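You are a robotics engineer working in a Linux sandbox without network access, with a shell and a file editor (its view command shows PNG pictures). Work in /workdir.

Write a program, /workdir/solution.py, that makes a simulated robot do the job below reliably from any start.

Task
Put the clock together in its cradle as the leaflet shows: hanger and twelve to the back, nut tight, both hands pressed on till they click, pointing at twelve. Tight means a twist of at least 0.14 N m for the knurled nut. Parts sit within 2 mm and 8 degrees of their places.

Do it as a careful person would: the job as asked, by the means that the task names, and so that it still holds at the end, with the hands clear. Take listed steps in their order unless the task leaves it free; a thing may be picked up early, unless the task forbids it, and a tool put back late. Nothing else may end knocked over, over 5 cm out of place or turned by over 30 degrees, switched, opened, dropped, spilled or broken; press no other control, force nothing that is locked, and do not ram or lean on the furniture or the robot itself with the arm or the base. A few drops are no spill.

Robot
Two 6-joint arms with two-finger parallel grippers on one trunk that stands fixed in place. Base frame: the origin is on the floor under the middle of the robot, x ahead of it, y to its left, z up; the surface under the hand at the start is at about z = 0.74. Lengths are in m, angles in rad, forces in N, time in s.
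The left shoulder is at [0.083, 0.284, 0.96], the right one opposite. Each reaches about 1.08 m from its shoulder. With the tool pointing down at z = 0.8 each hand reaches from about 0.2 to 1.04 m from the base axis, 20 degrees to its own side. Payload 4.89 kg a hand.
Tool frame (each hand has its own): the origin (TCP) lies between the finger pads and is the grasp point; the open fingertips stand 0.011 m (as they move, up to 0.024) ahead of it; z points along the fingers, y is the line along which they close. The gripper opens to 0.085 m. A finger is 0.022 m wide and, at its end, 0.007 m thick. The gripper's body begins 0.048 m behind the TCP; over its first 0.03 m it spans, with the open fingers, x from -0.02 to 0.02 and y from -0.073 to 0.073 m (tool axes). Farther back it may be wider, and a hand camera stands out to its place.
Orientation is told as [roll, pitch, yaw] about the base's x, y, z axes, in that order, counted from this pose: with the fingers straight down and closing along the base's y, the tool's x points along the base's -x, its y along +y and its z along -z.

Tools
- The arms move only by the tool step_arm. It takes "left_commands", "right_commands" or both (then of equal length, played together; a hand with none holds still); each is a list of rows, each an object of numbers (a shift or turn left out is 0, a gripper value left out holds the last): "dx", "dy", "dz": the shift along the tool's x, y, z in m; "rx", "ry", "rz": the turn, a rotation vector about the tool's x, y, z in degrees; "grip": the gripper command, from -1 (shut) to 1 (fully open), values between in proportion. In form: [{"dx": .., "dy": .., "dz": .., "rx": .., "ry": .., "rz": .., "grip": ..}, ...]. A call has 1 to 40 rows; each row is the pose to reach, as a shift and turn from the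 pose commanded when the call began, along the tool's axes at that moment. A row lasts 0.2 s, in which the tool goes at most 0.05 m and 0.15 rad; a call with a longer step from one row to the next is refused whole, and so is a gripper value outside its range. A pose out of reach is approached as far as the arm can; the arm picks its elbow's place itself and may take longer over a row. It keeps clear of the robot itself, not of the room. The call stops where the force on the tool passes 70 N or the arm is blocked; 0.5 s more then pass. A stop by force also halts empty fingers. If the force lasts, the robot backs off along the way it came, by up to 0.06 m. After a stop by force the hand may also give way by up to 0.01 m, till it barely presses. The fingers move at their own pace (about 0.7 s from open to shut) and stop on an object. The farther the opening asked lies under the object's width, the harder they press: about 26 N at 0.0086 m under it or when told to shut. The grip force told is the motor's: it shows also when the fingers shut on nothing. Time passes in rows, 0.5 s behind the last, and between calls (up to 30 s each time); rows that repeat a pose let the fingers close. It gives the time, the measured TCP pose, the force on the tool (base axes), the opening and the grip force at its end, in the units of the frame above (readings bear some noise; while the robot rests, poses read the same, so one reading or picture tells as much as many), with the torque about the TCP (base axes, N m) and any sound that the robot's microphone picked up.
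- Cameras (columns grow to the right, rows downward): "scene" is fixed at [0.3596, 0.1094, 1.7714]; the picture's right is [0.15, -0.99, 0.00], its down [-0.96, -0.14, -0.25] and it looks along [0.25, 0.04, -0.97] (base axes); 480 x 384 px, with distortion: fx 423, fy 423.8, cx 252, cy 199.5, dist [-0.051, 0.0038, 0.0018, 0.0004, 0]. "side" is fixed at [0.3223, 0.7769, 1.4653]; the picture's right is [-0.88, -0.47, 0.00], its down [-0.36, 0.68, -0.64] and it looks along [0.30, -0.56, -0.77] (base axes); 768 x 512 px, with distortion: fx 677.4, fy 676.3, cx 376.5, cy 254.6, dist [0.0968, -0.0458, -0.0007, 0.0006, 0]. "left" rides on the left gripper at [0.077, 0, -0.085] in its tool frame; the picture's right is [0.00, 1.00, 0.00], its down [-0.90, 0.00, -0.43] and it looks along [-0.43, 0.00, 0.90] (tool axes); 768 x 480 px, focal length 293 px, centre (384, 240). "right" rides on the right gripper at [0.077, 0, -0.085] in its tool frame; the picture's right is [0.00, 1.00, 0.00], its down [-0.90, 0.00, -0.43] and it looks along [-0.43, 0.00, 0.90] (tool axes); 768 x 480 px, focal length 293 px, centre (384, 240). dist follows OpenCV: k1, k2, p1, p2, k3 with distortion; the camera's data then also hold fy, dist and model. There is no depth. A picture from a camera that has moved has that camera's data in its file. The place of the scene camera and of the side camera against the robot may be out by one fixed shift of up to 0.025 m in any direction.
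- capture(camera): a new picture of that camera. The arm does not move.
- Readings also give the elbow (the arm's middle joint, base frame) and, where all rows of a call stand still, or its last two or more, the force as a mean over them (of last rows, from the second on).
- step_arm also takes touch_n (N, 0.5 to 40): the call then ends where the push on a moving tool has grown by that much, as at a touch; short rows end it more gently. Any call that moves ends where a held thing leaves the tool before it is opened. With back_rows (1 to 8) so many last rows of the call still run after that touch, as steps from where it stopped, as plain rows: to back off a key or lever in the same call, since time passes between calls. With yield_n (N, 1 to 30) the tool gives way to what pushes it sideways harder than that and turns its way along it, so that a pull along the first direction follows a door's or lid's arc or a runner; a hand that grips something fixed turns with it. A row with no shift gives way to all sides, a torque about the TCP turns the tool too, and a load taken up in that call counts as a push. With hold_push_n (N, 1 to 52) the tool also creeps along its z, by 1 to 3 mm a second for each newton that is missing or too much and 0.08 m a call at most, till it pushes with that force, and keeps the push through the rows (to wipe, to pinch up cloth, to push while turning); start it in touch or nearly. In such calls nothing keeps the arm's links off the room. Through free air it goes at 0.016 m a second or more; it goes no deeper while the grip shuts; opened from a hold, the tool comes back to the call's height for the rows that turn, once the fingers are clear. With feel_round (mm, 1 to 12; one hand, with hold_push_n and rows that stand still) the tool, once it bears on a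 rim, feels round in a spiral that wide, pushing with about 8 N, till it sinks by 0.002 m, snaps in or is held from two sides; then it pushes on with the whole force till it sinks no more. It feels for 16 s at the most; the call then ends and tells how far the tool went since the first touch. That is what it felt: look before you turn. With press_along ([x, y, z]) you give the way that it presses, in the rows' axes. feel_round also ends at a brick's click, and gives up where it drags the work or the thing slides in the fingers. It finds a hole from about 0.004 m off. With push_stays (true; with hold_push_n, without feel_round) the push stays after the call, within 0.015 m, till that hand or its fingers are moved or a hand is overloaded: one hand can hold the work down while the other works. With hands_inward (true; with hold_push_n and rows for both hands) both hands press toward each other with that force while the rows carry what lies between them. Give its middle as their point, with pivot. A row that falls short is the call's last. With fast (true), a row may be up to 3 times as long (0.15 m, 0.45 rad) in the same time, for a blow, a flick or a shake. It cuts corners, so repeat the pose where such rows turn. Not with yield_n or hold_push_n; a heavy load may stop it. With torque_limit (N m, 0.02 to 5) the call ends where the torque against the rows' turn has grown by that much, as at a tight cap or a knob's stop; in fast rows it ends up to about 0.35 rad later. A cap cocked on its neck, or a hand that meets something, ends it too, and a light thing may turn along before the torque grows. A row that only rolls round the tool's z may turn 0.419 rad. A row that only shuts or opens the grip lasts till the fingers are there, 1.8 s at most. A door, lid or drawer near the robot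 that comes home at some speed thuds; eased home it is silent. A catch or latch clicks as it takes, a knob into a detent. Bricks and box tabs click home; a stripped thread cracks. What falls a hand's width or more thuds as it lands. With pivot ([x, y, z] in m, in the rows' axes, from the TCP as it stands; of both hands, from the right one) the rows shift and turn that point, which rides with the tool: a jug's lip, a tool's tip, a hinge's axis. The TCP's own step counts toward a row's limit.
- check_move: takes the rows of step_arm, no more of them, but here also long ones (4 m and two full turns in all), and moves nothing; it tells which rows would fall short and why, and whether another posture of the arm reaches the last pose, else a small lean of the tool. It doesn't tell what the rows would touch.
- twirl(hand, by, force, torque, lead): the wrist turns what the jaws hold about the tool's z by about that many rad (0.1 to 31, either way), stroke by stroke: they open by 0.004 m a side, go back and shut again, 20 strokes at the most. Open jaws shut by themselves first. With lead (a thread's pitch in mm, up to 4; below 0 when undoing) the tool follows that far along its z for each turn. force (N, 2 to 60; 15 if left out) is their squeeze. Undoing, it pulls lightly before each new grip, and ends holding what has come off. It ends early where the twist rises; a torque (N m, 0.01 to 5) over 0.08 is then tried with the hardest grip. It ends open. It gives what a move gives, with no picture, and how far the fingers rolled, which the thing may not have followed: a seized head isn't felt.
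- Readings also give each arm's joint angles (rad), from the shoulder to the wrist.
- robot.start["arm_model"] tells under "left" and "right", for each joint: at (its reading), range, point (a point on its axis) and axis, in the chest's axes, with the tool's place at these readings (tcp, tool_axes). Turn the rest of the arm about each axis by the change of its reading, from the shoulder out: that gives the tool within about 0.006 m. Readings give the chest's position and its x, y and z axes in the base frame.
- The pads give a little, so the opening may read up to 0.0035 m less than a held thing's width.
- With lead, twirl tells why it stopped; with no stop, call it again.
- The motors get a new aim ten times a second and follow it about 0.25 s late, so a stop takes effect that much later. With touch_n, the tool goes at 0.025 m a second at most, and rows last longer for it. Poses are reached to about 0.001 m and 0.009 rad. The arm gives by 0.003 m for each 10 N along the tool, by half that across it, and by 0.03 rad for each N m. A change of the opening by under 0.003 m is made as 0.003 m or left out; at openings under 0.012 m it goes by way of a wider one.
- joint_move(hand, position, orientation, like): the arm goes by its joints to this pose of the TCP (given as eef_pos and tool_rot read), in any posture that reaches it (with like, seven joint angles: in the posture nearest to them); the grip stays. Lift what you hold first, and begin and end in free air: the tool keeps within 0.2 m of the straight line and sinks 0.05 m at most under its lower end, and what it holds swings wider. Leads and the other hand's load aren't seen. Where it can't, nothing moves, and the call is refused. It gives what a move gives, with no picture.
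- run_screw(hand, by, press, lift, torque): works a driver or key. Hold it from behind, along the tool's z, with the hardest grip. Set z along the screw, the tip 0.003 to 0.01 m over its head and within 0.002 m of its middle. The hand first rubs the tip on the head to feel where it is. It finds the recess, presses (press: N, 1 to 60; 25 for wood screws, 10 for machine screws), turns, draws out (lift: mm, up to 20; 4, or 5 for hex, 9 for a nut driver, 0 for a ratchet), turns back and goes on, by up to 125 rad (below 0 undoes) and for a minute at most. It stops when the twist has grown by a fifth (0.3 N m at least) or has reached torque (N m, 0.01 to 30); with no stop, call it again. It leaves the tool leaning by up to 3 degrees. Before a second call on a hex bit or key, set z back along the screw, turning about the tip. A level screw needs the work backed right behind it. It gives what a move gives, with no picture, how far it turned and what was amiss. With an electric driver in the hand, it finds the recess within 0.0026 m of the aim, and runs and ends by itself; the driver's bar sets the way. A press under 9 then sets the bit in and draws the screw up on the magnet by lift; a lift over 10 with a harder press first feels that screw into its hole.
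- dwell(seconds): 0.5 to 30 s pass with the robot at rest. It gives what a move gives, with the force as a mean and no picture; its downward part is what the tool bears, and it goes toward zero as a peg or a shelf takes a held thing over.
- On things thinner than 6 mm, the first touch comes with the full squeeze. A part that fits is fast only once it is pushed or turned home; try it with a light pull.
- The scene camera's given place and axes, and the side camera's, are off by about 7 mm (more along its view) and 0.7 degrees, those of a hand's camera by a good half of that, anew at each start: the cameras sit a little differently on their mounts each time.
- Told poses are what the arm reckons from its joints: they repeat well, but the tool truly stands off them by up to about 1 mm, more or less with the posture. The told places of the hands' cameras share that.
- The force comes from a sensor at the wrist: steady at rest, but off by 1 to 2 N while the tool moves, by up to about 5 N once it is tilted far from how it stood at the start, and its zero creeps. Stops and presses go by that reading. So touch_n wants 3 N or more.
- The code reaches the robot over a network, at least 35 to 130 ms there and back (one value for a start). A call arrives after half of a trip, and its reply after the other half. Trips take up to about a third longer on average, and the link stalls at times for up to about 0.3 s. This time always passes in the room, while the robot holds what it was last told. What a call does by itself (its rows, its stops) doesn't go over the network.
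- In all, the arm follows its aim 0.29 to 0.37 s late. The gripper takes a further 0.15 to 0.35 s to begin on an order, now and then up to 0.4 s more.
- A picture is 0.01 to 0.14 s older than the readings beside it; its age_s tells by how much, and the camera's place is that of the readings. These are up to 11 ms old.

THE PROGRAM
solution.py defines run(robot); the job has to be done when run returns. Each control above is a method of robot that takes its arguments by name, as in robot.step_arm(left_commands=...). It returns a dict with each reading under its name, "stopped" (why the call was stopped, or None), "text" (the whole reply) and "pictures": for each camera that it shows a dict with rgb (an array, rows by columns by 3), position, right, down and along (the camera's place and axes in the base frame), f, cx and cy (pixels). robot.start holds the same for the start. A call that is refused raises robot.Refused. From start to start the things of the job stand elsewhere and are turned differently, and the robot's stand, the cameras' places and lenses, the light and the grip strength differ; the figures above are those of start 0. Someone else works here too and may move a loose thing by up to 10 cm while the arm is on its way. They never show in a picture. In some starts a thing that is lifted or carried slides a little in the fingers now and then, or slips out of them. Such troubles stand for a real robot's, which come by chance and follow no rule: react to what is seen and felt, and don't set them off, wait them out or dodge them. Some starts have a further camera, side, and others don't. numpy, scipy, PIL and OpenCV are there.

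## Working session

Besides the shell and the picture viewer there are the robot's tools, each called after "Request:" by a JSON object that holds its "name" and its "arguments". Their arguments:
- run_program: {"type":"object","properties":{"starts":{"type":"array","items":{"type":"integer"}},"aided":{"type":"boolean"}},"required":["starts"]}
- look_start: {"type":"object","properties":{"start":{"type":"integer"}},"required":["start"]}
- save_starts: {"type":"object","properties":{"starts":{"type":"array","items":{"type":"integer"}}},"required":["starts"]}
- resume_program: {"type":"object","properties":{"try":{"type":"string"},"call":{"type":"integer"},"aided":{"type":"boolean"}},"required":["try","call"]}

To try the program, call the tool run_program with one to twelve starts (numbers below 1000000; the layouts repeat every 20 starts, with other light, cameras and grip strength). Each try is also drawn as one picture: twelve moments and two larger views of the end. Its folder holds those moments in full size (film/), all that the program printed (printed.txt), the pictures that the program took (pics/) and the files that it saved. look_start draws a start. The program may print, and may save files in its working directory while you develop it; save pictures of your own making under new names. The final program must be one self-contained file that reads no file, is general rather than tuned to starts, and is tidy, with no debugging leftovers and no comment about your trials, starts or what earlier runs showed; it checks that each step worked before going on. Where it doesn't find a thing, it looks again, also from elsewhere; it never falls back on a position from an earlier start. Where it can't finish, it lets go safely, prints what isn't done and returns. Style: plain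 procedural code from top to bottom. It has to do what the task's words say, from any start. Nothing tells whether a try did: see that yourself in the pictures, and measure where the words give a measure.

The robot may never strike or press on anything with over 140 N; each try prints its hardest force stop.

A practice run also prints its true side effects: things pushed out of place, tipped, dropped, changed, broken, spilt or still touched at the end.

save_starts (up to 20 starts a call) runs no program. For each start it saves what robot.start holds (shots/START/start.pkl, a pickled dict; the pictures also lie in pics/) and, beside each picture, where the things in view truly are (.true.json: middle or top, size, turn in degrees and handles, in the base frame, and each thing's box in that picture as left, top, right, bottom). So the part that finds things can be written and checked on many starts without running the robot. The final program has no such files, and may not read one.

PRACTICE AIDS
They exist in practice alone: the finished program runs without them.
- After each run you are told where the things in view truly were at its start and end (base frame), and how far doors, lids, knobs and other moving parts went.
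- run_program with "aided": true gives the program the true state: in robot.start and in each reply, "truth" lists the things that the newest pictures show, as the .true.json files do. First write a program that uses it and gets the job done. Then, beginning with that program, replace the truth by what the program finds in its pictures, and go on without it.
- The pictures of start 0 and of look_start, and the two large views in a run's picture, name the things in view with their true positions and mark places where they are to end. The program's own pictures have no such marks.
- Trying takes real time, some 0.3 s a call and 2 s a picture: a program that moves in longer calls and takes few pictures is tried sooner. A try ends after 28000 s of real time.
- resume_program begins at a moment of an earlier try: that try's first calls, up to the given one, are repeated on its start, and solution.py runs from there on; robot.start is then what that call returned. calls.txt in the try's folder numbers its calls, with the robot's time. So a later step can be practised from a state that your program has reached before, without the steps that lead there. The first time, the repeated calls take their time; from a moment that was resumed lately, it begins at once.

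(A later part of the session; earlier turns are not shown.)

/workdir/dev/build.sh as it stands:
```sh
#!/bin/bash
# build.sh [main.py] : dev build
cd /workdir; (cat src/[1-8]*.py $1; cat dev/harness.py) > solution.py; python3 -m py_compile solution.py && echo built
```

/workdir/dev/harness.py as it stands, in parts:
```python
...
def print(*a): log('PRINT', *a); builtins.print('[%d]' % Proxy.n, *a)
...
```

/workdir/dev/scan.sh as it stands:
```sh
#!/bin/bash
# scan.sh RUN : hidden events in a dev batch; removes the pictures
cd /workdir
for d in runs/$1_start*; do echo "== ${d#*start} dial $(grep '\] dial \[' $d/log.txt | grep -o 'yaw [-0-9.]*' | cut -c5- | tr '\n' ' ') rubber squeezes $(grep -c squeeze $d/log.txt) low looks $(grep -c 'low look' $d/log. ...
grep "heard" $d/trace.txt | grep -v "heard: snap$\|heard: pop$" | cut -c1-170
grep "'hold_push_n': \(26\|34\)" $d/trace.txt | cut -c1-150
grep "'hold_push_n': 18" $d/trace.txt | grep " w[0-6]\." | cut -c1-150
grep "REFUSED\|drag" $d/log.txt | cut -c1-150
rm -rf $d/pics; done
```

```bash
cd /workdir && cut -c1-210 runs/076_start4306/log.txt | grep -v "truth\|shaft" | head -40; sed -n 1,45p runs/076_start4306/trace.txt | cut -c1-170 | head -30
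```

```text
[187] w 1.600
[189] miss right [-1.1  0.2  2.4 -8.   4.  -4.4]
[200] locate brass washer [ 485.4 -434.   741.7] yaw -0.0 tilt 0.0
[205] low look [ 485.4 -434.   741.4] yaw -0.0 tilt 0.0 0.774 yaw -105.017 lean 1.050
[207] at depth [ 0.7 -0.6  1.1  0.   4.   1.9] 0.713
[209] squeeze 0.900 20.400 3.900
[211] in hand brass washer [-10.    0.   23.4] was [-10.1  -0.7  23.2] [ 486.  -433.6  765.4] yaw 0.2 tilt 1.4 support 0.828 0.827 slide 0.727
[212] PRINT With the brass washer: the brass washer has slipped out.
[218] tap False [ 0.   0.3  0.4  0.  -2.   0. ]
[228] on seat brass washer [586.2  20.7 825.2] yaw 0.1 tilt 0.0 off [ 0.8  0.6 -1.6] support 0.402 colour -0.001
[232] locate brass washer [ 493.8 -246.3  741.6] yaw -0.0 tilt 0.0
[236] locate brass washer [ 493.5 -245.9  741.6] yaw -0.0 tilt 0.0
[240] low look [ 493.6 -245.9  741.3] yaw -0.0 tilt 0.0 0.754 yaw -81.250 lean 1.050
[242] at depth [ 0.1 -0.1  1.4  3.   1.   3.1] 0.732
[244] squeeze 0.900 20.800 1.900
[246] in hand brass washer [-10.5  -0.2  22.6] was [-10.3  -0.1  22.9] [ 493.2 -246.1  766. ] yaw -0.4 tilt 0.9 support 0.822 0.842 slide 0.284
[248] in hand brass washer [-10.6  -0.2  22.7] was [-10.5  -0.2  22.6] [ 493.3 -155.4  778.9] yaw -0.5 tilt 1.1 support 0.835 0.853 slide 0.084
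[250] in hand brass washer [-10.6  -0.1  22.7] was [-10.6  -0.2  22.7] [585.5  20.2 861.1] yaw -27.7 tilt 0.1 support 0.810 0.797 slide 0.132
[252] lowered [ 0.2 -0.1  0.3 -2.4  0.2 -1.4]
[258] tap False [ 0.1 -0.2 -0.1 -4.   0.   0. ]
[268] on seat brass washer [586.1  19.9 827.6] yaw 0.1 tilt 0.0 off [ 0.7 -0.1  0.7] support 0.743 colour 0.667
[269] end, real 494.859
188 dwell r t354 p[585.9  20.  878.1] r[0.  0.  0.2] F[-0.8 -0.1 -0.3] w1.6 g37 {'seconds': 1.0} | 
189 step_arm r t358 p[ 478.9 -439.8  860.4] r[33.9  0.2 -3. ] F[-1.2 -0.1 -0.9] w1.6 g37  | 
190 step_arm r t359 p[ 479.7 -439.6  857.5] r[34.7 -0.1 -2.7] F[-0.9  0.3 -0.3] w1.6 g37  | 
191 step_arm r t364 p[ 480.4 -440.   777.9] r[34.7 -0.1 -2.7] F[-0.9  0.2 -0.3] w1.6 g37 {'touch_n': 4.0} | 
192 step_arm r t365 p[ 480.2 -439.9  777.8] r[34.7 -0.1 -2.7] F[-0.9  0.3 -0.5] w1.6 g38 {'touch_n': 4.0} | 
193 step_arm r t366 p[ 480.2 -439.9  777.8] r[34.7 -0.1 -2.7] F[-0.7  0.3 -0.3] w34.0 g0  | 
194 step_arm r t368 p[ 478.8 -465.3  814. ] r[34.7 -0.1 -2.7] F[-1.   0.6 -0.6] w34.0 g0  | 
195 step_arm r t370 p[ 478.7 -465.4  920.1] r[34.6 -0.1 -2.7] F[-0.9  0.1 -1.5] w34.0 g0  | 
197 step_arm r t374 p[ 479.9 -439.9  884.9] r[ -0.1  -0.1 -57.1] F[-0.8  0.1  0. ] w34.0 g0  | 
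199 step_arm r t378 p[ 479.8 -439.7  884.9] r[ 0.  -0.2 57.1] F[-0.5  0.9  0.2] w34.0 g0  | 
201 step_arm r t379 p[ 479.8 -439.7  884.9] r[ 0.  -0.2 57.1] F[-0.7  0.9  0.1] w34.0 g0  | 
202 step_arm r t384 p[ 481.1 -445.9  919.9] r[  0.   40.7 -52.7] F[-0.2 -1.  -1.3] w34.0 g0  | 
203 step_arm r t387 p[ 482.  -447.4  873.4] r[  -0.2   59.8 -105.2] F[-0.8  0.4 -1.2] w34.0 g0  | 
204 step_arm r t392 p[ 482.3 -448.1  778.4] r[   0.    60.4 -105. ] F[-0.9  0.6 -1.6] w34.0 g0 {'touch_n': 4.0} | 
206 step_arm r t394 p[ 482.4 -448.5  760.9] r[   0.    60.4 -104.9] F[-1.1  1.2 -0.8] w34.0 g0 {'touch_n': 4.0} | stopped in row 6 (right hand): the force on the tool cha
208 step_arm r t396 p[ 482.4 -448.6  761.3] r[   0.    60.4 -104.9] F[-1.1  1.2  0.5] w24.0 g1  | 
209 step_arm r t397 p[ 482.2 -448.8  761.6] r[   0.    60.4 -104.9] F[-1.4  1.2 -0.2] w20.4 g4  | 
210 step_arm r t398 p[ 482.  -448.5  785.7] r[   0.    60.4 -105. ] F[-1.3  0.6 -1.9] w20.0 g3  | 
212 step_arm r t402 p[ 481.5 -169.8  800.8] r[   0.    60.4 -104.9] F[-1.2  0.  -1.8] w18.8 g0  | 
213 dwell r t403 p[ 481.5 -169.9  800.8] r[   0.    60.4 -104.9] F[-1.1 -0.2 -1.6] w18.8 g0 {'seconds': 1.0} | 
214 step_arm r t405 p[ 482.1 -169.8  920.2] r[   0.    60.4 -105. ] F[-0.8  0.9 -1.7] w18.8 g0  | 
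215 step_arm r t406 p[ 482.2 -169.8  920.2] r[   0.    60.4 -105. ] F[-0.9  0.8 -1.7] w12.0 g0  | 
216 step_arm r t411 p[554.6 -35.9 920.4] r[-0.1 18.   1.3] F[-0.8 -0.4 -0.7] w12.0 g0  | 
217 step_arm r t414 p[585.8  19.4 886.8] r[ 0.  -0.1 45.8] F[-0.2  0.5  0.5] w12.0 g0  | 
218 step_arm r t417 p[585.4  20.4 852.4] r[ 0.  -0.1 45.8] F[-0.7  0.2  0.6] w12.0 g0 {'touch_n': 8.0} | 
219 step_arm r t418 p[585.4  20.6 853.4] r[ 0.  -0.1 45.8] F[-0.4  0.6  0.8] w12.0 g0  | 
220 step_arm r t419 p[585.4  20.6 853.4] r[ 0.  -0.1 45.8] F[-0.4  0.5  0.8] w20.0 g0  | 
221 step_arm r t421 p[585.   20.3 893.5] r[ 0.  -0.1 45.8] F[-0.3 -0.2 -0.6] w20.0 g0  | 
222 step_arm r t422 p[585.   20.4 893.5] r[ 0.  -0.1 45.8] F[-0.2  0.  -0.4] w50.0 g0  | 
223 step_arm r t424 p[585.2  20.4 896.8] r[ 0.  -0.1 57.1] F[-1.   0.2  0.2] w50.0 g0  | 
```

```bash
cd /workdir && rm -rf runs/076*/pics; dev/build.sh
```

```text
built
```

Request:
{"name": "run_program", "arguments": {"starts": [5300,5301,5302,5303,5304,5305,5306,5307,5308,5309,5310,5311]}}

```text
start 5300: the program ran to its end; ended at 798 s after 358 calls; force stops 0; side effects: none; picture: runs/077_start5300/film.png
truly, at the start (base frame, m): clock movement middle [0.551, 0.167, 0.763], turned -178.0 degrees; rubber washer middle [0.535, -0.165, 0.756], turned -67.0 degrees; poured clock face middle [0.574, 0.388, 0.818], turned -44.0 degrees; brass washer middle [0.556, -0.215, 0.756], turned -67.0 degrees; knurled nut middle [0.595, -0.194, 0.752], turned -148.0 degrees; hour hand middle [0.645, -0.146, 0.758], turned -67.0 degrees; minute hand middle [0.678, -0.197, 0.758], turned -67.0 degrees; clock parts board middle [0.619, -0.189, 0.747], turned -67.0 degrees; dial rest middle [0.574, 0.388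, 0.777], turned -72.0 degrees; leaflet middle [0.905, 0.298, 0.873], turned -100.0 degrees
truly, at the end (base frame, m): clock movement middle [0.696, 0.17, 0.825], turned -88.0 degrees; rubber washer middle [0.685, 0.17, 0.819], turned -103.0 degrees; poured clock face middle [0.685, 0.17, 0.823], turned -86.0 degrees; brass washer middle [0.685, 0.17, 0.827], turned -101.0 degrees; knurled nut middle [0.685, 0.17, 0.831], turned 161.0 degrees; hour hand middle [0.704, 0.171, 0.839], turned -86.0 degrees; minute hand middle [0.715, 0.171, 0.846], turned -88.0 degrees; dial rest middle [0.574, 0.388, 0.777], turned -72.0 degrees
[349] The minute hand did not sit right.
[356] The clock is put together.

start 5301: the program ran to its end; ended at 786 s after 344 calls; force stops 0; side effects: none; picture: runs/077_start5301/film.png
truly, at the start (base frame, m): clock movement middle [0.603, 0.015, 0.763], turned 23.0 degrees; rubber washer middle [0.492, -0.085, 0.756], turned -95.0 degrees; poured clock face middle [0.53, 0.257, 0.818], turned -86.0 degrees; brass washer middle [0.488, -0.14, 0.756], turned -95.0 degrees; knurled nut middle [0.425, -0.277, 0.744], turned -167.0 degrees; hour hand middle [0.598, -0.119, 0.758], turned -95.0 degrees; minute hand middle [0.604, -0.18, 0.758], turned -95.0 degrees; dial rest middle [0.53, 0.257, 0.777], turned -114.0 degrees; clock parts board middle [0.556, -0.146, 0.747], turned -95.0 degrees; leaflet middle [0.847, 0.188, 0.873], turned -103.0 degrees
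truly, at the end (base frame, m): clock movement middle [0.646, 0.12, 0.825], turned -89.0 degrees; rubber washer middle [0.635, 0.12, 0.819], turned -135.0 degrees; poured clock face middle [0.635, 0.121, 0.823], turned -89.0 degrees; brass washer middle [0.635, 0.121, 0.827], turned -139.0 degrees; knurled nut middle [0.635, 0.12, 0.831], turned 144.0 degrees; hour hand middle [0.654, 0.12, 0.839], turned -92.0 degrees; minute hand middle [0.665, 0.121, 0.846], turned -89.0 degrees
[341] The clock is put together.

start 5302: the program ran to its end; ended at 771 s after 342 calls; force stops 0; side effects: none; picture: runs/077_start5302/film.png
truly, at the start (base frame, m): clock movement middle [0.531, 0.123, 0.763], turned -18.0 degrees; rubber washer middle [0.593, -0.028, 0.756], turned -120.0 degrees; poured clock face middle [0.645, 0.463, 0.818], turned -63.0 degrees; brass washer middle [0.565, -0.076, 0.756], turned -120.0 degrees; knurled nut middle [0.59, -0.277, 0.744], turned -137.0 degrees; hour hand middle [0.674, -0.104, 0.758], turned -120.0 degrees; minute hand middle [0.653, -0.162, 0.758], turned -120.0 degrees; dial rest middle [0.645, 0.463, 0.777], turned -91.0 degrees; clock parts board middle [0.624, -0.11, 0.747], turned -120.0 degrees; leaflet middle [0.928, 0.201, 0.873], turned -103.0 degrees
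truly, at the end (base frame, m): clock movement middle [0.646, 0.17, 0.825], turned -89.0 degrees; rubber washer middle [0.635, 0.17, 0.819], turned -164.0 degrees; poured clock face middle [0.635, 0.171, 0.823], turned -91.0 degrees; brass washer middle [0.635, 0.17, 0.827], turned -173.0 degrees; knurled nut middle [0.635, 0.17, 0.831], turned 175.0 degrees; hour hand middle [0.654, 0.17, 0.839], turned -90.0 degrees; minute hand middle [0.665, 0.17, 0.846], turned -90.0 degrees; dial rest middle [0.645, 0.463, 0.777], turned -91.0 degrees
[339] The clock is put together.

start 5303: the program ran to its end; ended at 816 s after 371 calls; force stops 0; side effects: none; picture: runs/077_start5303/film.png
truly, at the start (base frame, m): clock movement middle [0.697, -0.079, 0.763], turned 176.0 degrees; rubber washer middle [0.699, -0.209, 0.756], turned -90.0 degrees; poured clock face middle [0.694, 0.279, 0.818], turned -91.0 degrees; brass washer middle [0.699, -0.264, 0.756], turned -90.0 degrees; knurled nut middle [0.637, -0.281, 0.744], turned -119.0 degrees; hour hand middle [0.808, -0.234, 0.758], turned -90.0 degrees; minute hand middle [0.818, -0.294, 0.758], turned -90.0 degrees; dial rest middle [0.694, 0.279, 0.777], turned -119.0 degrees; clock parts board middle [0.767, -0.264, 0.747], turned -90.0 degrees
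truly, at the end (base frame, m): clock movement middle [0.746, 0.07, 0.825], turned -89.0 degrees; rubber washer middle [0.736, 0.07, 0.819], turned -117.0 degrees; poured clock face middle [0.735, 0.07, 0.823], turned -89.0 degrees; brass washer middle [0.735, 0.071, 0.827], turned -111.0 degrees; knurled nut middle [0.735, 0.07, 0.831], turned -150.0 degrees; hour hand middle [0.754, 0.07, 0.839], turned -90.0 degrees; minute hand middle [0.765, 0.07, 0.846], turned -90.0 degrees
[282] With the hour hand: the right arm stopped: stopped in row 5 (right hand): the held thing left the tool; the commanded pose is now the measured one.
[368] The clock is put together.

start 5304: the program ran to its end; ended at 839 s after 374 calls; force stops 0; side effects: none; picture: runs/077_start5304/film.png
truly, at the start (base frame, m): clock movement middle [0.761, 0.035, 0.763], turned 16.0 degrees; rubber washer middle [0.571, -0.209, 0.756], turned -69.0 degrees; poured clock face middle [0.618, 0.271, 0.818], turned -77.0 degrees; brass washer middle [0.59, -0.261, 0.756], turned -69.0 degrees; knurled nut middle [0.655, -0.451, 0.744], turned -143.0 degrees; hour hand middle [0.681, -0.194, 0.758], turned -69.0 degrees; minute hand middle [0.713, -0.246, 0.758], turned -69.0 degrees; dial rest middle [0.618, 0.271, 0.777], turned -105.0 degrees; clock parts board middle [0.654, -0.236, 0.747], turned -69.0 degrees
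truly, at the end (base frame, m): clock movement middle [0.696, -0.03, 0.825], turned -88.0 degrees; rubber washer middle [0.685, -0.03, 0.819], turned -94.0 degrees; poured clock face middle [0.685, -0.031, 0.823], turned -88.0 degrees; brass washer middle [0.685, -0.03, 0.827], turned -101.0 degrees; knurled nut middle [0.685, -0.03, 0.831], turned 179.0 degrees; hour hand middle [0.704, -0.029, 0.839], turned -88.0 degrees; minute hand middle [0.715, -0.03, 0.846], turned -90.0 degrees
[365] The minute hand did not sit right.
[372] The clock is put together.

start 5305: the program ran to its end; ended at 774 s after 355 calls; force stops 0; side effects: none; picture: runs/077_start5305/film.png
truly, at the start (base frame, m): clock movement middle [0.643, -0.145, 0.763], turned -83.0 degrees; rubber washer middle [0.736, -0.243, 0.756], turned -111.0 degrees; poured clock face middle [0.683, 0.277, 0.818], turned -35.0 degrees; brass washer middle [0.717, -0.294, 0.756], turned -111.0 degrees; knurled nut middle [0.627, -0.447, 0.744], turned 2.0 degrees; hour hand middle [0.829, -0.305, 0.758], turned -111.0 degrees; minute hand middle [0.818, -0.365, 0.758], turned -111.0 degrees; dial rest middle [0.683, 0.277, 0.777], turned -63.0 degrees; clock parts board middle [0.78, -0.318, 0.747], turned -111.0 degrees
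truly, at the end (base frame, m): clock movement middle [0.746, -0.03, 0.825], turned -88.0 degrees; rubber washer middle [0.735, -0.03, 0.819], turned -131.0 degrees; poured clock face middle [0.735, -0.03, 0.823], turned -88.0 degrees; brass washer middle [0.735, -0.03, 0.827], turned -141.0 degrees; knurled nut middle [0.735, -0.03, 0.831], turned -30.0 degrees; hour hand middle [0.754, -0.03, 0.838], turned -90.0 degrees; minute hand middle [0.765, -0.029, 0.846], turned -89.0 degrees
[310] The hour hand did not sit right.
[353] The clock is put together.

start 5306: the program ran to its end; ended at 825 s after 372 calls; force stops 0; side effects: none; picture: runs/077_start5306/film.png
truly, at the start (base frame, m): clock movement middle [0.442, -0.104, 0.763], turned -172.0 degrees; rubber washer middle [0.658, -0.288, 0.756], turned -87.0 degrees; poured clock face middle [0.487, 0.212, 0.818], turned -77.0 degrees; brass washer middle [0.661, -0.342, 0.756], turned -87.0 degrees; knurled nut middle [0.707, -0.367, 0.752], turned 94.0 degrees; hour hand middle [0.768, -0.307, 0.758], turned -87.0 degrees; minute hand middle [0.782, -0.366, 0.758], turned -87.0 degrees; dial rest middle [0.487, 0.212, 0.777], turned -105.0 degrees; clock parts board middle [0.729, -0.339, 0.747], turned -87.0 degrees; leaflet middle [0.802, 0.056, 0.873], turned -84.0 degrees
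truly, at the end (base frame, m): clock movement middle [0.596, 0.02, 0.825], turned -92.0 degrees; rubber washer middle [0.584, 0.02, 0.819], turned -119.0 degrees; poured clock face middle [0.585, 0.019, 0.823], turned -92.0 degrees; brass washer middle [0.585, 0.02, 0.827], turned -109.0 degrees; knurled nut middle [0.585, 0.02, 0.831], turned 60.0 degrees; hour hand middle [0.604, 0.02, 0.839], turned -91.0 degrees; minute hand middle [0.615, 0.019, 0.846], turned -92.0 degrees
[83] With the movement: the movement has slipped out.
[85] With the movement: the right arm stopped: stopped in row 3 (right hand): the held thing left the tool; the commanded pose is now the measured one.
[370] The clock is put together.

start 5307: the program ran to its end; ended at 791 s after 360 calls; force stops 0; side effects: none; picture: runs/077_start5307/film.png
truly, at the start (base frame, m): clock movement middle [0.607, 0.099, 0.763], turned 30.0 degrees; rubber washer middle [0.508, -0.24, 0.756], turned -92.0 degrees; poured clock face middle [0.577, 0.266, 0.818], turned -28.0 degrees; brass washer middle [0.506, -0.295, 0.756], turned -92.0 degrees; knurled nut middle [0.714, -0.336, 0.744], turned -38.0 degrees; hour hand middle [0.616, -0.269, 0.758], turned -92.0 degrees; minute hand middle [0.624, -0.33, 0.758], turned -92.0 degrees; dial rest middle [0.577, 0.266, 0.777], turned -56.0 degrees; clock parts board middle [0.574, -0.298, 0.747], turned -92.0 degrees
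truly, at the end (base frame, m): clock movement middle [0.696, 0.02, 0.825], turned -88.0 degrees; rubber washer middle [0.686, 0.019, 0.819], turned -120.0 degrees; poured clock face middle [0.685, 0.019, 0.823], turned -89.0 degrees; brass washer middle [0.685, 0.02, 0.827], turned -117.0 degrees; knurled nut middle [0.685, 0.02, 0.831], turned -73.0 degrees; hour hand middle [0.704, 0.02, 0.839], turned -90.0 degrees; minute hand middle [0.715, 0.02, 0.846], turned -90.0 degrees
[315] The hour hand did not sit right.
[357] The clock is put together.

start 5308: the program ran to its end; ended at 769 s after 344 calls; force stops 0; side effects: none; picture: runs/077_start5308/film.png
truly, at the start (base frame, m): clock movement middle [0.581, 0.056, 0.763], turned 30.0 degrees; rubber washer middle [0.555, -0.121, 0.756], turned -83.0 degrees; poured clock face middle [0.657, 0.432, 0.818], turned -60.0 degrees; brass washer middle [0.562, -0.175, 0.756], turned -83.0 degrees; knurled nut middle [0.751, -0.363, 0.744], turned 112.0 degrees; hour hand middle [0.666, -0.132, 0.758], turned -83.0 degrees; minute hand middle [0.684, -0.19, 0.758], turned -83.0 degrees; clock parts board middle [0.629, -0.167, 0.747], turned -83.0 degrees; dial rest middle [0.657, 0.432, 0.777], turned -88.0 degrees
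truly, at the end (base frame, m): clock movement middle [0.697, 0.17, 0.825], turned -90.0 degrees; rubber washer middle [0.685, 0.17, 0.819], turned -118.0 degrees; poured clock face middle [0.686, 0.171, 0.823], turned -89.0 degrees; brass washer middle [0.686, 0.17, 0.827], turned -120.0 degrees; knurled nut middle [0.686, 0.17, 0.831], turned 71.0 degrees; hour hand middle [0.704, 0.17, 0.839], turned -91.0 degrees; minute hand middle [0.715, 0.17, 0.846], turned -91.0 degrees; dial rest middle [0.657, 0.432, 0.777], turned -88.0 degrees
[342] The clock is put together.

start 5309: the program ran to its end; ended at 827 s after 379 calls; force stops 0; side effects: none; picture: runs/077_start5309/film.png
truly, at the start (base frame, m): clock movement middle [0.598, -0.171, 0.763], turned -150.0 degrees; rubber washer middle [0.517, -0.369, 0.756], turned -72.0 degrees; poured clock face middle [0.555, 0.225, 0.818], turned -36.0 degrees; brass washer middle [0.534, -0.421, 0.756], turned -72.0 degrees; knurled nut middle [0.638, -0.484, 0.748], turned 105.0 degrees; hour hand middle [0.628, -0.359, 0.758], turned -72.0 degrees; minute hand middle [0.657, -0.412, 0.758], turned -72.0 degrees; dial rest middle [0.555, 0.225, 0.777], turned -64.0 degrees; clock parts board middle [0.598, -0.4, 0.747], turned -72.0 degrees; leaflet middle [0.87, 0.066, 0.873], turned -80.0 degrees
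truly, at the end (base frame, m): clock movement middle [0.646, -0.03, 0.825], turned -88.0 degrees; rubber washer middle [0.635, -0.029, 0.819], turned -94.0 degrees; poured clock face middle [0.635, -0.03, 0.823], turned -87.0 degrees; brass washer middle [0.635, -0.03, 0.827], turned -84.0 degrees; knurled nut middle [0.635, -0.03, 0.831], turned 170.0 degrees; hour hand middle [0.654, -0.03, 0.838], turned -90.0 degrees; minute hand middle [0.664, -0.029, 0.845], turned -88.0 degrees; clock parts board middle [0.599, -0.4, 0.747], turned -72.0 degrees
[318] The hour hand did not sit right.
[369] The minute hand did not sit right.
[376] The clock is put together.

start 5310: the program ran to its end; ended at 767 s after 344 calls; force stops 0; side effects: none; picture: runs/077_start5310/film.png
truly, at the start (base frame, m): clock movement middle [0.722, -0.145, 0.763], turned 135.0 degrees; rubber washer middle [0.503, -0.319, 0.756], turned -90.0 degrees; poured clock face middle [0.641, 0.192, 0.818], turned -59.0 degrees; brass washer middle [0.503, -0.374, 0.756], turned -90.0 degrees; knurled nut middle [0.711, -0.55, 0.744], turned -9.0 degrees; hour hand middle [0.611, -0.345, 0.758], turned -90.0 degrees; minute hand middle [0.622, -0.405, 0.758], turned -90.0 degrees; dial rest middle [0.641, 0.192, 0.777], turned -87.0 degrees; clock parts board middle [0.571, -0.374, 0.747], turned -90.0 degrees; leaflet middle [0.957, -0.073, 0.873], turned -94.0 degrees
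truly, at the end (base frame, m): clock movement middle [0.697, -0.03, 0.825], turned -90.0 degrees; rubber washer middle [0.685, -0.03, 0.819], turned -134.0 degrees; poured clock face middle [0.686, -0.03, 0.823], turned -92.0 degrees; brass washer middle [0.685, -0.03, 0.827], turned -110.0 degrees; knurled nut middle [0.686, -0.03, 0.831], turned -34.0 degrees; hour hand middle [0.704, -0.031, 0.839], turned -92.0 degrees; minute hand middle [0.715, -0.031, 0.846], turned -92.0 degrees; clock parts board middle [0.571, -0.375, 0.747], turned -90.0 degrees
[342] The clock is put together.

start 5311: the program ran to its end; ended at 875 s after 380 calls; force stops 0; side effects: none; picture: runs/077_start5311/film.png
truly, at the start (base frame, m): clock movement middle [0.801, 0.066, 0.763], turned 6.0 degrees; rubber washer middle [0.777, -0.1, 0.756], turned -96.0 degrees; poured clock face middle [0.662, 0.362, 0.818], turned -89.0 degrees; brass washer middle [0.771, -0.154, 0.756], turned -96.0 degrees; knurled nut middle [0.628, -0.28, 0.744], turned 147.0 degrees; hour hand middle [0.882, -0.136, 0.758], turned -96.0 degrees; minute hand middle [0.887, -0.197, 0.758], turned -96.0 degrees; dial rest middle [0.662, 0.362, 0.777], turned -117.0 degrees; clock parts board middle [0.839, -0.162, 0.747], turned -96.0 degrees
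truly, at the end (base frame, m): clock movement middle [0.746, 0.17, 0.825], turned -91.0 degrees; rubber washer middle [0.735, 0.171, 0.819], turned -131.0 degrees; poured clock face middle [0.736, 0.17, 0.823], turned -92.0 degrees; brass washer middle [0.735, 0.17, 0.827], turned -138.0 degrees; knurled nut middle [0.735, 0.17, 0.831], turned 80.0 degrees; hour hand middle [0.754, 0.169, 0.839], turned -92.0 degrees; minute hand middle [0.765, 0.17, 0.846], turned -91.0 degrees
[377] The clock is put together.
```

```bash
cd /workdir && dev/scan.sh 077 | grep -v "^==" ; python3 - <<'E'
import glob,re,collections
N=collections.Counter();D=collections.Counter();S=collections.Counter()
for d in glob.glob('runs/0*'):
    r,s=re.findall(r'\d+',d)[:2]; r=int(r); s=int(s)
    if r not in (20,35,41,42,43,59,67,68,69,71,73,74,75,77): continue
    try: t=open(d+'/printed.txt').read()
    except: continue
    N[s%20]+=1; D[s%20]+=('left the tool' in t or 'slipped out' in t); S[s%20]+=('slid in' in t)
print(' '.join(f'{k}:{D[k]}d{S[k]}s/{N[k]}' for k in sorted(N)))
E
```

```text
0:1d0s/8 1:1d1s/6 2:1d0s/7 3:4d0s/9 4:0d0s/6 5:0d1s/7 6:4d0s/7 7:0d0s/6 8:2d0s/7 9:3d2s/9 10:2d0s/5 11:4d0s/10 12:0d0s/5 13:0d1s/5 14:1d0s/6 15:1d0s/5 16:1d0s/4 17:3d0s/6 18:0d2s/5 19:0d0s/5
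```

```bash
cd /workdir && sed -i 's/^SEED = .*/SEED = 7/' dev/inj2.py && dev/build.sh dev/inj2.py
```

```text
built
```

Request:
{"name": "run_program", "arguments": {"starts": [400,402,403,404,406,408,411,412,414,416,417,418], "aided": true}}

```text
start 400: the program ran to its end; ended at 1177 s after 586 calls; force stops 0; side effects: none; picture: runs/078_start400/film.png
truly, at the start (base frame, m): clock movement middle [0.551, 0.167, 0.763], turned -178.0 degrees; rubber washer middle [0.535, -0.165, 0.756], turned -67.0 degrees; poured clock face middle [0.574, 0.388, 0.818], turned -44.0 degrees; brass washer middle [0.556, -0.215, 0.756], turned -67.0 degrees; knurled nut middle [0.595, -0.194, 0.752], turned -148.0 degrees; hour hand middle [0.645, -0.146, 0.758], turned -67.0 degrees; minute hand middle [0.678, -0.197, 0.758], turned -67.0 degrees; dial rest middle [0.574, 0.388, 0.777], turned -72.0 degrees; clock parts board middle [0.619, -0.189, 0.747], turned -67.0 degrees; leaflet middle [0.905, 0.298, 0.873], turned -100.0 degrees
truly, at the end (base frame, m): clock movement middle [0.696, 0.17, 0.825], turned -88.0 degrees; rubber washer middle [0.685, 0.17, 0.819], turned -120.0 degrees; poured clock face middle [0.685, 0.17, 0.823], turned -87.0 degrees; brass washer middle [0.685, 0.17, 0.827], turned -103.0 degrees; knurled nut middle [0.685, 0.17, 0.831], turned 147.0 degrees; hour hand middle [0.704, 0.17, 0.838], turned -89.0 degrees; minute hand middle [0.715, 0.171, 0.846], turned -87.0 degrees; dial rest middle [0.574, 0.388, 0.777], turned -72.0 degrees
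[106] With the movement: the right arm stopped: injected drop.
[167] With the rubber washer: the right arm stopped: injected drop.
[290] With the brass washer: the right arm stopped: injected drop.
[361] With the nut: the right arm stopped: injected drop.
[444] With the hour hand: the right arm stopped: injected drop.
[505] The hour hand did not sit right.
[530] With the minute hand: the right arm stopped: injected drop.
[584] The clock is put together.

start 402: the program ran to its end; ended at 3478 s after 695 calls; force stops 0; side effects: none; picture: runs/078_start402/film.png
truly, at the start (base frame, m): clock movement middle [0.531, 0.123, 0.763], turned -18.0 degrees; rubber washer middle [0.593, -0.028, 0.756], turned -120.0 degrees; poured clock face middle [0.645, 0.463, 0.818], turned -63.0 degrees; brass washer middle [0.565, -0.076, 0.756], turned -120.0 degrees; knurled nut middle [0.591, -0.277, 0.744], turned -137.0 degrees; hour hand middle [0.674, -0.104, 0.758], turned -120.0 degrees; minute hand middle [0.653, -0.161, 0.758], turned -120.0 degrees; dial rest middle [0.645, 0.463, 0.777], turned -91.0 degrees; clock parts board middle [0.624, -0.11, 0.747], turned -120.0 degrees
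truly, at the end (base frame, m): clock movement middle [0.645, 0.17, 0.825], turned -91.0 degrees; rubber washer middle [0.635, 0.17, 0.819], turned -145.0 degrees; poured clock face middle [0.635, 0.17, 0.823], turned 24.0 degrees; brass washer middle [0.634, 0.171, 0.827], turned -16.0 degrees; knurled nut middle [0.634, 0.171, 0.831], turned 44.0 degrees; hour hand middle [0.674, -0.105, 0.758], turned -120.0 degrees; minute hand middle [0.654, -0.162, 0.758], turned -120.0 degrees; dial rest middle [0.645, 0.463, 0.777], turned -91.0 degrees
[88] With the movement: the right arm stopped: injected drop.
[149] With the rubber washer: the right arm stopped: injected drop.
[273] With the brass washer: the right arm stopped: injected drop.
[363] With the nut: the right arm stopped: injected drop.
[482] With the nut: the nut does not come tight.
[517] With the nut: the nut does not come tight.
[552] With the nut: the nut does not come tight.
[587] With the nut: the nut does not come tight.
[622] With the nut: the nut does not come tight.
[657] With the nut: the nut does not come tight.
[692] With the nut: the nut does not come tight.
[692] Not done: nut, hour hand, minute hand (the nut could not be fitted).

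start 403: the program ran to its end; ended at 1170 s after 601 calls; force stops 0; side effects: none; picture: runs/078_start403/film.png
truly, at the start (base frame, m): clock movement middle [0.697, -0.079, 0.763], turned 176.0 degrees; rubber washer middle [0.699, -0.209, 0.756], turned -90.0 degrees; poured clock face middle [0.694, 0.279, 0.818], turned -91.0 degrees; brass washer middle [0.699, -0.264, 0.756], turned -90.0 degrees; knurled nut middle [0.637, -0.281, 0.744], turned -119.0 degrees; hour hand middle [0.808, -0.234, 0.758], turned -90.0 degrees; minute hand middle [0.818, -0.294, 0.758], turned -90.0 degrees; dial rest middle [0.694, 0.279, 0.777], turned -119.0 degrees; clock parts board middle [0.767, -0.264, 0.747], turned -90.0 degrees
truly, at the end (base frame, m): clock movement middle [0.746, 0.07, 0.825], turned -88.0 degrees; rubber washer middle [0.735, 0.07, 0.819], turned -134.0 degrees; poured clock face middle [0.735, 0.07, 0.823], turned -87.0 degrees; brass washer middle [0.735, 0.07, 0.827], turned -103.0 degrees; knurled nut middle [0.735, 0.07, 0.831], turned -162.0 degrees; hour hand middle [0.754, 0.07, 0.838], turned -89.0 degrees; minute hand middle [0.765, 0.07, 0.846], turned -90.0 degrees
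[87] With the movement: the right arm stopped: injected drop.
[148] With the rubber washer: the right arm stopped: injected drop.
[272] With the brass washer: the right arm stopped: injected drop.
[349] With the nut: the right arm stopped: injected drop.
[432] With the hour hand: the right arm stopped: injected drop.
[494] The hour hand did not sit right.
[521] The hour hand did not sit right.
[546] With the minute hand: the right arm stopped: injected drop.
[599] The clock is put together.

start 404: the program ran to its end; ended at 1866 s after 921 calls; force stops 0; side effects: none; picture: runs/078_start404/film.png
truly, at the start (base frame, m): clock movement middle [0.761, 0.035, 0.763], turned 16.0 degrees; rubber washer middle [0.571, -0.209, 0.756], turned -69.0 degrees; poured clock face middle [0.618, 0.271, 0.818], turned -77.0 degrees; brass washer middle [0.59, -0.261, 0.756], turned -69.0 degrees; knurled nut middle [0.655, -0.451, 0.744], turned -143.0 degrees; hour hand middle [0.681, -0.194, 0.758], turned -69.0 degrees; minute hand middle [0.713, -0.246, 0.758], turned -69.0 degrees; dial rest middle [0.618, 0.271, 0.777], turned -105.0 degrees; clock parts board middle [0.654, -0.236, 0.747], turned -69.0 degrees
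truly, at the end (base frame, m): clock movement middle [0.696, -0.03, 0.825], turned -88.0 degrees; rubber washer middle [0.684, -0.03, 0.819], turned -118.0 degrees; poured clock face middle [0.684, -0.03, 0.823], turned -86.0 degrees; brass washer middle [0.685, -0.03, 0.827], turned -121.0 degrees; knurled nut middle [0.685, -0.03, 0.831], turned 70.0 degrees; hour hand middle [0.704, -0.03, 0.838], turned -89.0 degrees; minute hand middle [0.714, -0.029, 0.845], turned -87.0 degrees
[88] With the movement: the right arm stopped: injected drop.
[143] With the rubber washer: the right arm stopped: injected drop.
[273] With the brass washer: the right arm stopped: injected drop.
[398] With the brass washer: the brass washer could not be gripped.
[536] With the nut: the right arm stopped: injected drop.
[638] With the hour hand: the right arm stopped: injected drop.
[772] The hour hand did not sit right.
[815] With the minute hand: the right arm stopped: injected drop.
[912] The minute hand did not sit right.
[919] The clock is put together.

start 406: the program ran to its end; ended at 1290 s after 767 calls; force stops 0; side effects: none; picture: runs/078_start406/film.png
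truly, at the start (base frame, m): clock movement middle [0.442, -0.104, 0.763], turned -172.0 degrees; rubber washer middle [0.658, -0.288, 0.756], turned -87.0 degrees; poured clock face middle [0.487, 0.212, 0.818], turned -77.0 degrees; brass washer middle [0.661, -0.342, 0.756], turned -87.0 degrees; knurled nut middle [0.707, -0.367, 0.752], turned 94.0 degrees; hour hand middle [0.768, -0.307, 0.758], turned -87.0 degrees; minute hand middle [0.782, -0.366, 0.758], turned -87.0 degrees; dial rest middle [0.487, 0.212, 0.777], turned -105.0 degrees; clock parts board middle [0.729, -0.339, 0.747], turned -87.0 degrees; leaflet middle [0.802, 0.056, 0.873], turned -84.0 degrees
truly, at the end (base frame, m): clock movement middle [0.596, 0.02, 0.825], turned -90.0 degrees; rubber washer middle [0.586, 0.02, 0.819], turned -112.0 degrees; poured clock face middle [0.585, 0.021, 0.823], turned -85.0 degrees; brass washer middle [0.585, 0.02, 0.827], turned -90.0 degrees; knurled nut middle [0.566, -0.161, 0.751], turned 3.0 degrees; hour hand middle [0.768, -0.307, 0.758], turned -87.0 degrees; minute hand middle [0.782, -0.366, 0.758], turned -87.0 degrees
[106] With the movement: the right arm stopped: injected drop.
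[166] With the rubber washer: the right arm stopped: injected drop.
[295] With the brass washer: the right arm stopped: injected drop.
[360] With the nut: the right arm stopped: stopped in row 5 (right hand): the held thing left the tool; the commanded pose is now the measured one.
[395] With the nut: the right arm stopped: injected drop.
[462] With the nut: the nut was not found.
[521] With the nut: the nut was not found.
[583] With the nut: the nut was not found.
[645] With the nut: the nut was not found.
[704] With the nut: the nut was not found.
[763] With the nut: the nut was not found.
[763] Not done: nut, hour hand, minute hand (the nut could not be fitted).

start 408: the program ran to its end; ended at 1222 s after 611 calls; force stops 0; side effects: none; picture: runs/078_start408/film.png
truly, at the start (base frame, m): clock movement middle [0.581, 0.056, 0.763], turned 30.0 degrees; rubber washer middle [0.555, -0.121, 0.756], turned -83.0 degrees; poured clock face middle [0.657, 0.432, 0.818], turned -60.0 degrees; brass washer middle [0.562, -0.175, 0.756], turned -83.0 degrees; knurled nut middle [0.751, -0.363, 0.744], turned 112.0 degrees; hour hand middle [0.666, -0.132, 0.758], turned -83.0 degrees; minute hand middle [0.684, -0.19, 0.758], turned -83.0 degrees; clock parts board middle [0.629, -0.167, 0.747], turned -83.0 degrees; dial rest middle [0.657, 0.432, 0.777], turned -88.0 degrees
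truly, at the end (base frame, m): clock movement middle [0.696, 0.169, 0.825], turned -92.0 degrees; rubber washer middle [0.685, 0.17, 0.819], turned -158.0 degrees; poured clock face middle [0.685, 0.17, 0.823], turned -91.0 degrees; brass washer middle [0.685, 0.17, 0.827], turned -128.0 degrees; knurled nut middle [0.685, 0.17, 0.831], turned 65.0 degrees; hour hand middle [0.704, 0.17, 0.839], turned -90.0 degrees; minute hand middle [0.714, 0.17, 0.846], turned -90.0 degrees; dial rest middle [0.657, 0.432, 0.777], turned -88.0 degrees
[122] With the rubber washer: the right arm stopped: injected drop.
[246] With the brass washer: the right arm stopped: injected drop.
[317] With the nut: the right arm stopped: injected drop.
[405] With the hour hand: the right arm stopped: injected drop.
[512] With the minute hand: the right arm stopped: injected drop.
[602] The minute hand did not sit right.
[609] The clock is put together.

start 411: the program ran to its end; ended at 2251 s after 1094 calls; force stops 0; side effects: none; picture: runs/078_start411/film.png
truly, at the start (base frame, m): clock movement middle [0.801, 0.066, 0.763], turned 6.0 degrees; rubber washer middle [0.777, -0.1, 0.756], turned -96.0 degrees; poured clock face middle [0.662, 0.362, 0.818], turned -89.0 degrees; brass washer middle [0.771, -0.154, 0.756], turned -96.0 degrees; knurled nut middle [0.628, -0.28, 0.744], turned 147.0 degrees; hour hand middle [0.882, -0.136, 0.758], turned -96.0 degrees; minute hand middle [0.887, -0.197, 0.758], turned -96.0 degrees; dial rest middle [0.662, 0.362, 0.777], turned -117.0 degrees
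truly, at the end (base frame, m): clock movement middle [0.746, 0.17, 0.825], turned -88.0 degrees; rubber washer middle [0.736, 0.17, 0.819], turned -142.0 degrees; poured clock face middle [0.736, 0.17, 0.823], turned -89.0 degrees; brass washer middle [0.736, 0.17, 0.827], turned 30.0 degrees; knurled nut middle [0.735, 0.17, 0.831], turned 62.0 degrees; hour hand middle [0.754, 0.169, 0.839], turned -92.0 degrees; minute hand middle [0.897, -0.213, 0.751], turned 122.0 degrees
[89] With the movement: the left arm stopped: injected drop.
[171] With the rubber washer: the rubber washer has slipped out.
[209] With the rubber washer: the right arm stopped: injected drop.
[336] With the brass washer: the right arm stopped: injected drop.
[443] With the brass washer: the brass washer has slipped out.
[511] With the nut: the right arm stopped: injected drop.
[609] With the hour hand: the right arm stopped: injected drop.
[729] With the minute hand: the right arm stopped: injected drop.
[785] With the minute hand: the minute hand was not found.
[836] With the minute hand: the minute hand was not found.
[886] With the minute hand: the minute hand was not found.
[938] With the minute hand: the minute hand was not found.
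[990] With the minute hand: the minute hand was not found.
[1040] With the minute hand: the minute hand was not found.
[1091] With the minute hand: the minute hand was not found.
[1091] Not done: minute hand (the minute hand could not be fitted).

start 412: the program ran to its end; ended at 1315 s after 636 calls; force stops 0; side effects: none; picture: runs/078_start412/film.png
truly, at the start (base frame, m): clock movement middle [0.575, 0.113, 0.763], turned 31.0 degrees; rubber washer middle [0.503, -0.13, 0.756], turned -82.0 degrees; poured clock face middle [0.604, 0.343, 0.818], turned -89.0 degrees; brass washer middle [0.511, -0.184, 0.756], turned -82.0 degrees; knurled nut middle [0.611, -0.322, 0.744], turned 140.0 degrees; hour hand middle [0.614, -0.14, 0.758], turned -82.0 degrees; minute hand middle [0.633, -0.198, 0.758], turned -82.0 degrees; dial rest middle [0.604, 0.343, 0.777], turned -117.0 degrees; clock parts board middle [0.578, -0.175, 0.747], turned -82.0 degrees; leaflet middle [0.918, 0.037, 0.873], turned -93.0 degrees
truly, at the end (base frame, m): clock movement middle [0.696, 0.12, 0.825], turned -89.0 degrees; rubber washer middle [0.685, 0.12, 0.819], turned 90.0 degrees; poured clock face middle [0.686, 0.12, 0.823], turned -89.0 degrees; brass washer middle [0.686, 0.12, 0.827], turned -126.0 degrees; knurled nut middle [0.685, 0.12, 0.831], turned 90.0 degrees; hour hand middle [0.704, 0.12, 0.839], turned -89.0 degrees; minute hand middle [0.715, 0.12, 0.846], turned -89.0 degrees
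[120] With the rubber washer: the right arm stopped: injected drop.
[246] With the brass washer: the right arm stopped: injected drop.
[317] With the nut: the right arm stopped: injected drop.
[405] The nut did not sit right.
[445] With the hour hand: the right arm stopped: injected drop.
[549] With the minute hand: the right arm stopped: injected drop.
[634] The clock is put together.

start 414: the program ran to its end; ended at 2050 s after 924 calls; force stops 0; side effects: none; picture: runs/078_start414/film.png
truly, at the start (base frame, m): clock movement middle [0.853, -0.009, 0.763], turned -58.0 degrees; rubber washer middle [0.644, -0.165, 0.756], turned -96.0 degrees; poured clock face middle [0.732, 0.29, 0.818], turned -92.0 degrees; brass washer middle [0.638, -0.22, 0.756], turned -96.0 degrees; knurled nut middle [0.711, -0.388, 0.744], turned -8.0 degrees; hour hand middle [0.749, -0.202, 0.758], turned -96.0 degrees; minute hand middle [0.754, -0.262, 0.758], turned -96.0 degrees; clock parts board middle [0.706, -0.227, 0.747], turned -96.0 degrees
truly, at the end (base frame, m): clock movement middle [0.796, 0.07, 0.825], turned -88.0 degrees; rubber washer middle [0.785, 0.07, 0.819], turned -166.0 degrees; poured clock face middle [0.785, 0.069, 0.823], turned -87.0 degrees; brass washer middle [0.785, 0.069, 0.827], turned -153.0 degrees; knurled nut middle [0.785, 0.07, 0.831], turned -66.0 degrees; hour hand middle [0.804, 0.07, 0.839], turned -89.0 degrees; minute hand middle [0.814, 0.069, 0.846], turned -91.0 degrees
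[89] With the movement: the right arm stopped: injected drop.
[222] With the movement: the fallen movement was not found.
[343] With the movement: the right arm stopped: stopped in row 13 (right hand): the held thing left the tool; the commanded pose is now the measured one.
[404] With the rubber washer: the right arm stopped: injected drop.
[531] With the brass washer: the right arm stopped: injected drop.
[602] With the nut: the right arm stopped: injected drop.
[685] With the hour hand: the right arm stopped: injected drop.
[772] With the minute hand: the right arm stopped: injected drop.
[821] With the minute hand: the right arm stopped: stopped in row 4 (right hand): the held thing left the tool; the commanded pose is now the measured one.
[914] The minute hand did not sit right.
[921] The clock is put together.

start 416: the program ran to its end; ended at 1164 s after 594 calls; force stops 0; side effects: none; picture: runs/078_start416/film.png
truly, at the start (base frame, m): clock movement middle [0.742, 0.191, 0.763], turned -98.0 degrees; rubber washer middle [0.704, -0.089, 0.756], turned -114.0 degrees; poured clock face middle [0.604, 0.272, 0.818], turned -75.0 degrees; brass washer middle [0.682, -0.139, 0.756], turned -114.0 degrees; knurled nut middle [0.524, -0.41, 0.744], turned 149.0 degrees; hour hand middle [0.793, -0.156, 0.758], turned -114.0 degrees; minute hand middle [0.779, -0.215, 0.758], turned -114.0 degrees; dial rest middle [0.604, 0.272, 0.777], turned -103.0 degrees; clock parts board middle [0.744, -0.167, 0.747], turned -114.0 degrees; leaflet middle [0.921, 0.183, 0.873], turned -93.0 degrees
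truly, at the end (base frame, m): clock movement middle [0.696, 0.07, 0.825], turned -92.0 degrees; rubber washer middle [0.685, 0.07, 0.819], turned 86.0 degrees; poured clock face middle [0.685, 0.069, 0.823], turned -94.0 degrees; brass washer middle [0.685, 0.07, 0.827], turned -139.0 degrees; knurled nut middle [0.685, 0.07, 0.831], turned 115.0 degrees; hour hand middle [0.704, 0.07, 0.839], turned -91.0 degrees; minute hand middle [0.715, 0.069, 0.846], turned -92.0 degrees
[88] With the movement: the left arm stopped: injected drop.
[157] With the rubber washer: the right arm stopped: injected drop.
[283] With the brass washer: the right arm stopped: injected drop.
[354] With the nut: the right arm stopped: injected drop.
[440] With the hour hand: the right arm stopped: injected drop.
[513] The hour hand did not sit right.
[538] With the minute hand: the right arm stopped: injected drop.
[591] The clock is put together.

start 417: the program ran to its end; ended at 1132 s after 565 calls; force stops 0; side effects: none; picture: runs/078_start417/film.png
truly, at the start (base frame, m): clock movement middle [0.626, 0.181, 0.763], turned -91.0 degrees; rubber washer middle [0.609, -0.179, 0.756], turned -71.0 degrees; poured clock face middle [0.715, 0.297, 0.818], turned -52.0 degrees; brass washer middle [0.626, -0.231, 0.756], turned -71.0 degrees; knurled nut middle [0.711, -0.382, 0.744], turned 91.0 degrees; hour hand middle [0.719, -0.168, 0.758], turned -71.0 degrees; minute hand middle [0.749, -0.221, 0.758], turned -71.0 degrees; dial rest middle [0.715, 0.297, 0.777], turned -80.0 degrees; clock parts board middle [0.691, -0.209, 0.747], turned -71.0 degrees
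truly, at the end (base frame, m): clock movement middle [0.747, 0.07, 0.825], turned -90.0 degrees; rubber washer middle [0.736, 0.07, 0.819], turned -106.0 degrees; poured clock face middle [0.735, 0.07, 0.823], turned -90.0 degrees; brass washer middle [0.735, 0.07, 0.827], turned -125.0 degrees; knurled nut middle [0.736, 0.07, 0.831], turned 58.0 degrees; hour hand middle [0.754, 0.069, 0.839], turned -91.0 degrees; minute hand middle [0.765, 0.069, 0.846], turned -91.0 degrees
[89] With the movement: the right arm stopped: injected drop.
[152] With the rubber washer: the right arm stopped: injected drop.
[280] With the brass washer: the right arm stopped: injected drop.
[353] With the nut: the right arm stopped: injected drop.
[438] With the hour hand: the right arm stopped: injected drop.
[507] With the minute hand: the right arm stopped: injected drop.
[562] The clock is put together.

start 418: the program did not end by itself; ended at 1133 s after 688 calls; force stops 0; side effects: none; picture: runs/078_start418/film.png
truly, at the start (base frame, m): clock movement middle [0.521, 0.013, 0.763], turned 139.0 degrees; rubber washer middle [0.598, -0.135, 0.756], turned -99.0 degrees; poured clock face middle [0.527, 0.448, 0.818], turned -98.0 degrees; brass washer middle [0.59, -0.19, 0.756], turned -99.0 degrees; knurled nut middle [0.409, -0.175, 0.744], turned 81.0 degrees; hour hand middle [0.701, -0.178, 0.758], turned -99.0 degrees; minute hand middle [0.703, -0.239, 0.758], turned -99.0 degrees; clock parts board middle [0.657, -0.201, 0.747], turned -99.0 degrees; leaflet middle [0.817, 0.215, 0.873], turned -110.0 degrees
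truly, at the end (base frame, m): clock movement middle [0.646, 0.17, 0.825], turned -90.0 degrees; rubber washer middle [0.635, 0.17, 0.819], turned -140.0 degrees; poured clock face middle [0.635, 0.171, 0.823], turned -86.0 degrees; brass washer middle [0.635, 0.17, 0.827], turned -146.0 degrees; knurled nut middle [0.447, -0.013, 0.751], turned 159.0 degrees; hour hand middle [0.701, -0.178, 0.758], turned -99.0 degrees; minute hand middle [0.703, -0.239, 0.758], turned -99.0 degrees; dial rest middle [0.527, 0.448, 0.777], turned -126.0 degrees; clock parts board middle [0.657, -0.201, 0.747], turned -99.0 degrees; leaflet middle [0.817, 0.215, 0.873], turned -110.0 degrees
[119] With the rubber washer: the right arm stopped: injected drop.
[243] With the brass washer: the right arm stopped: injected drop.
[331] With the nut: the right arm stopped: injected drop.
[390] With the nut: the nut was not found.
[446] With the nut: the nut was not found.
[501] With the nut: the nut was not found.
[552] With the nut: the nut was not found.
[602] With the nut: the nut was not found.
[657] With the nut: the nut was not found.
```

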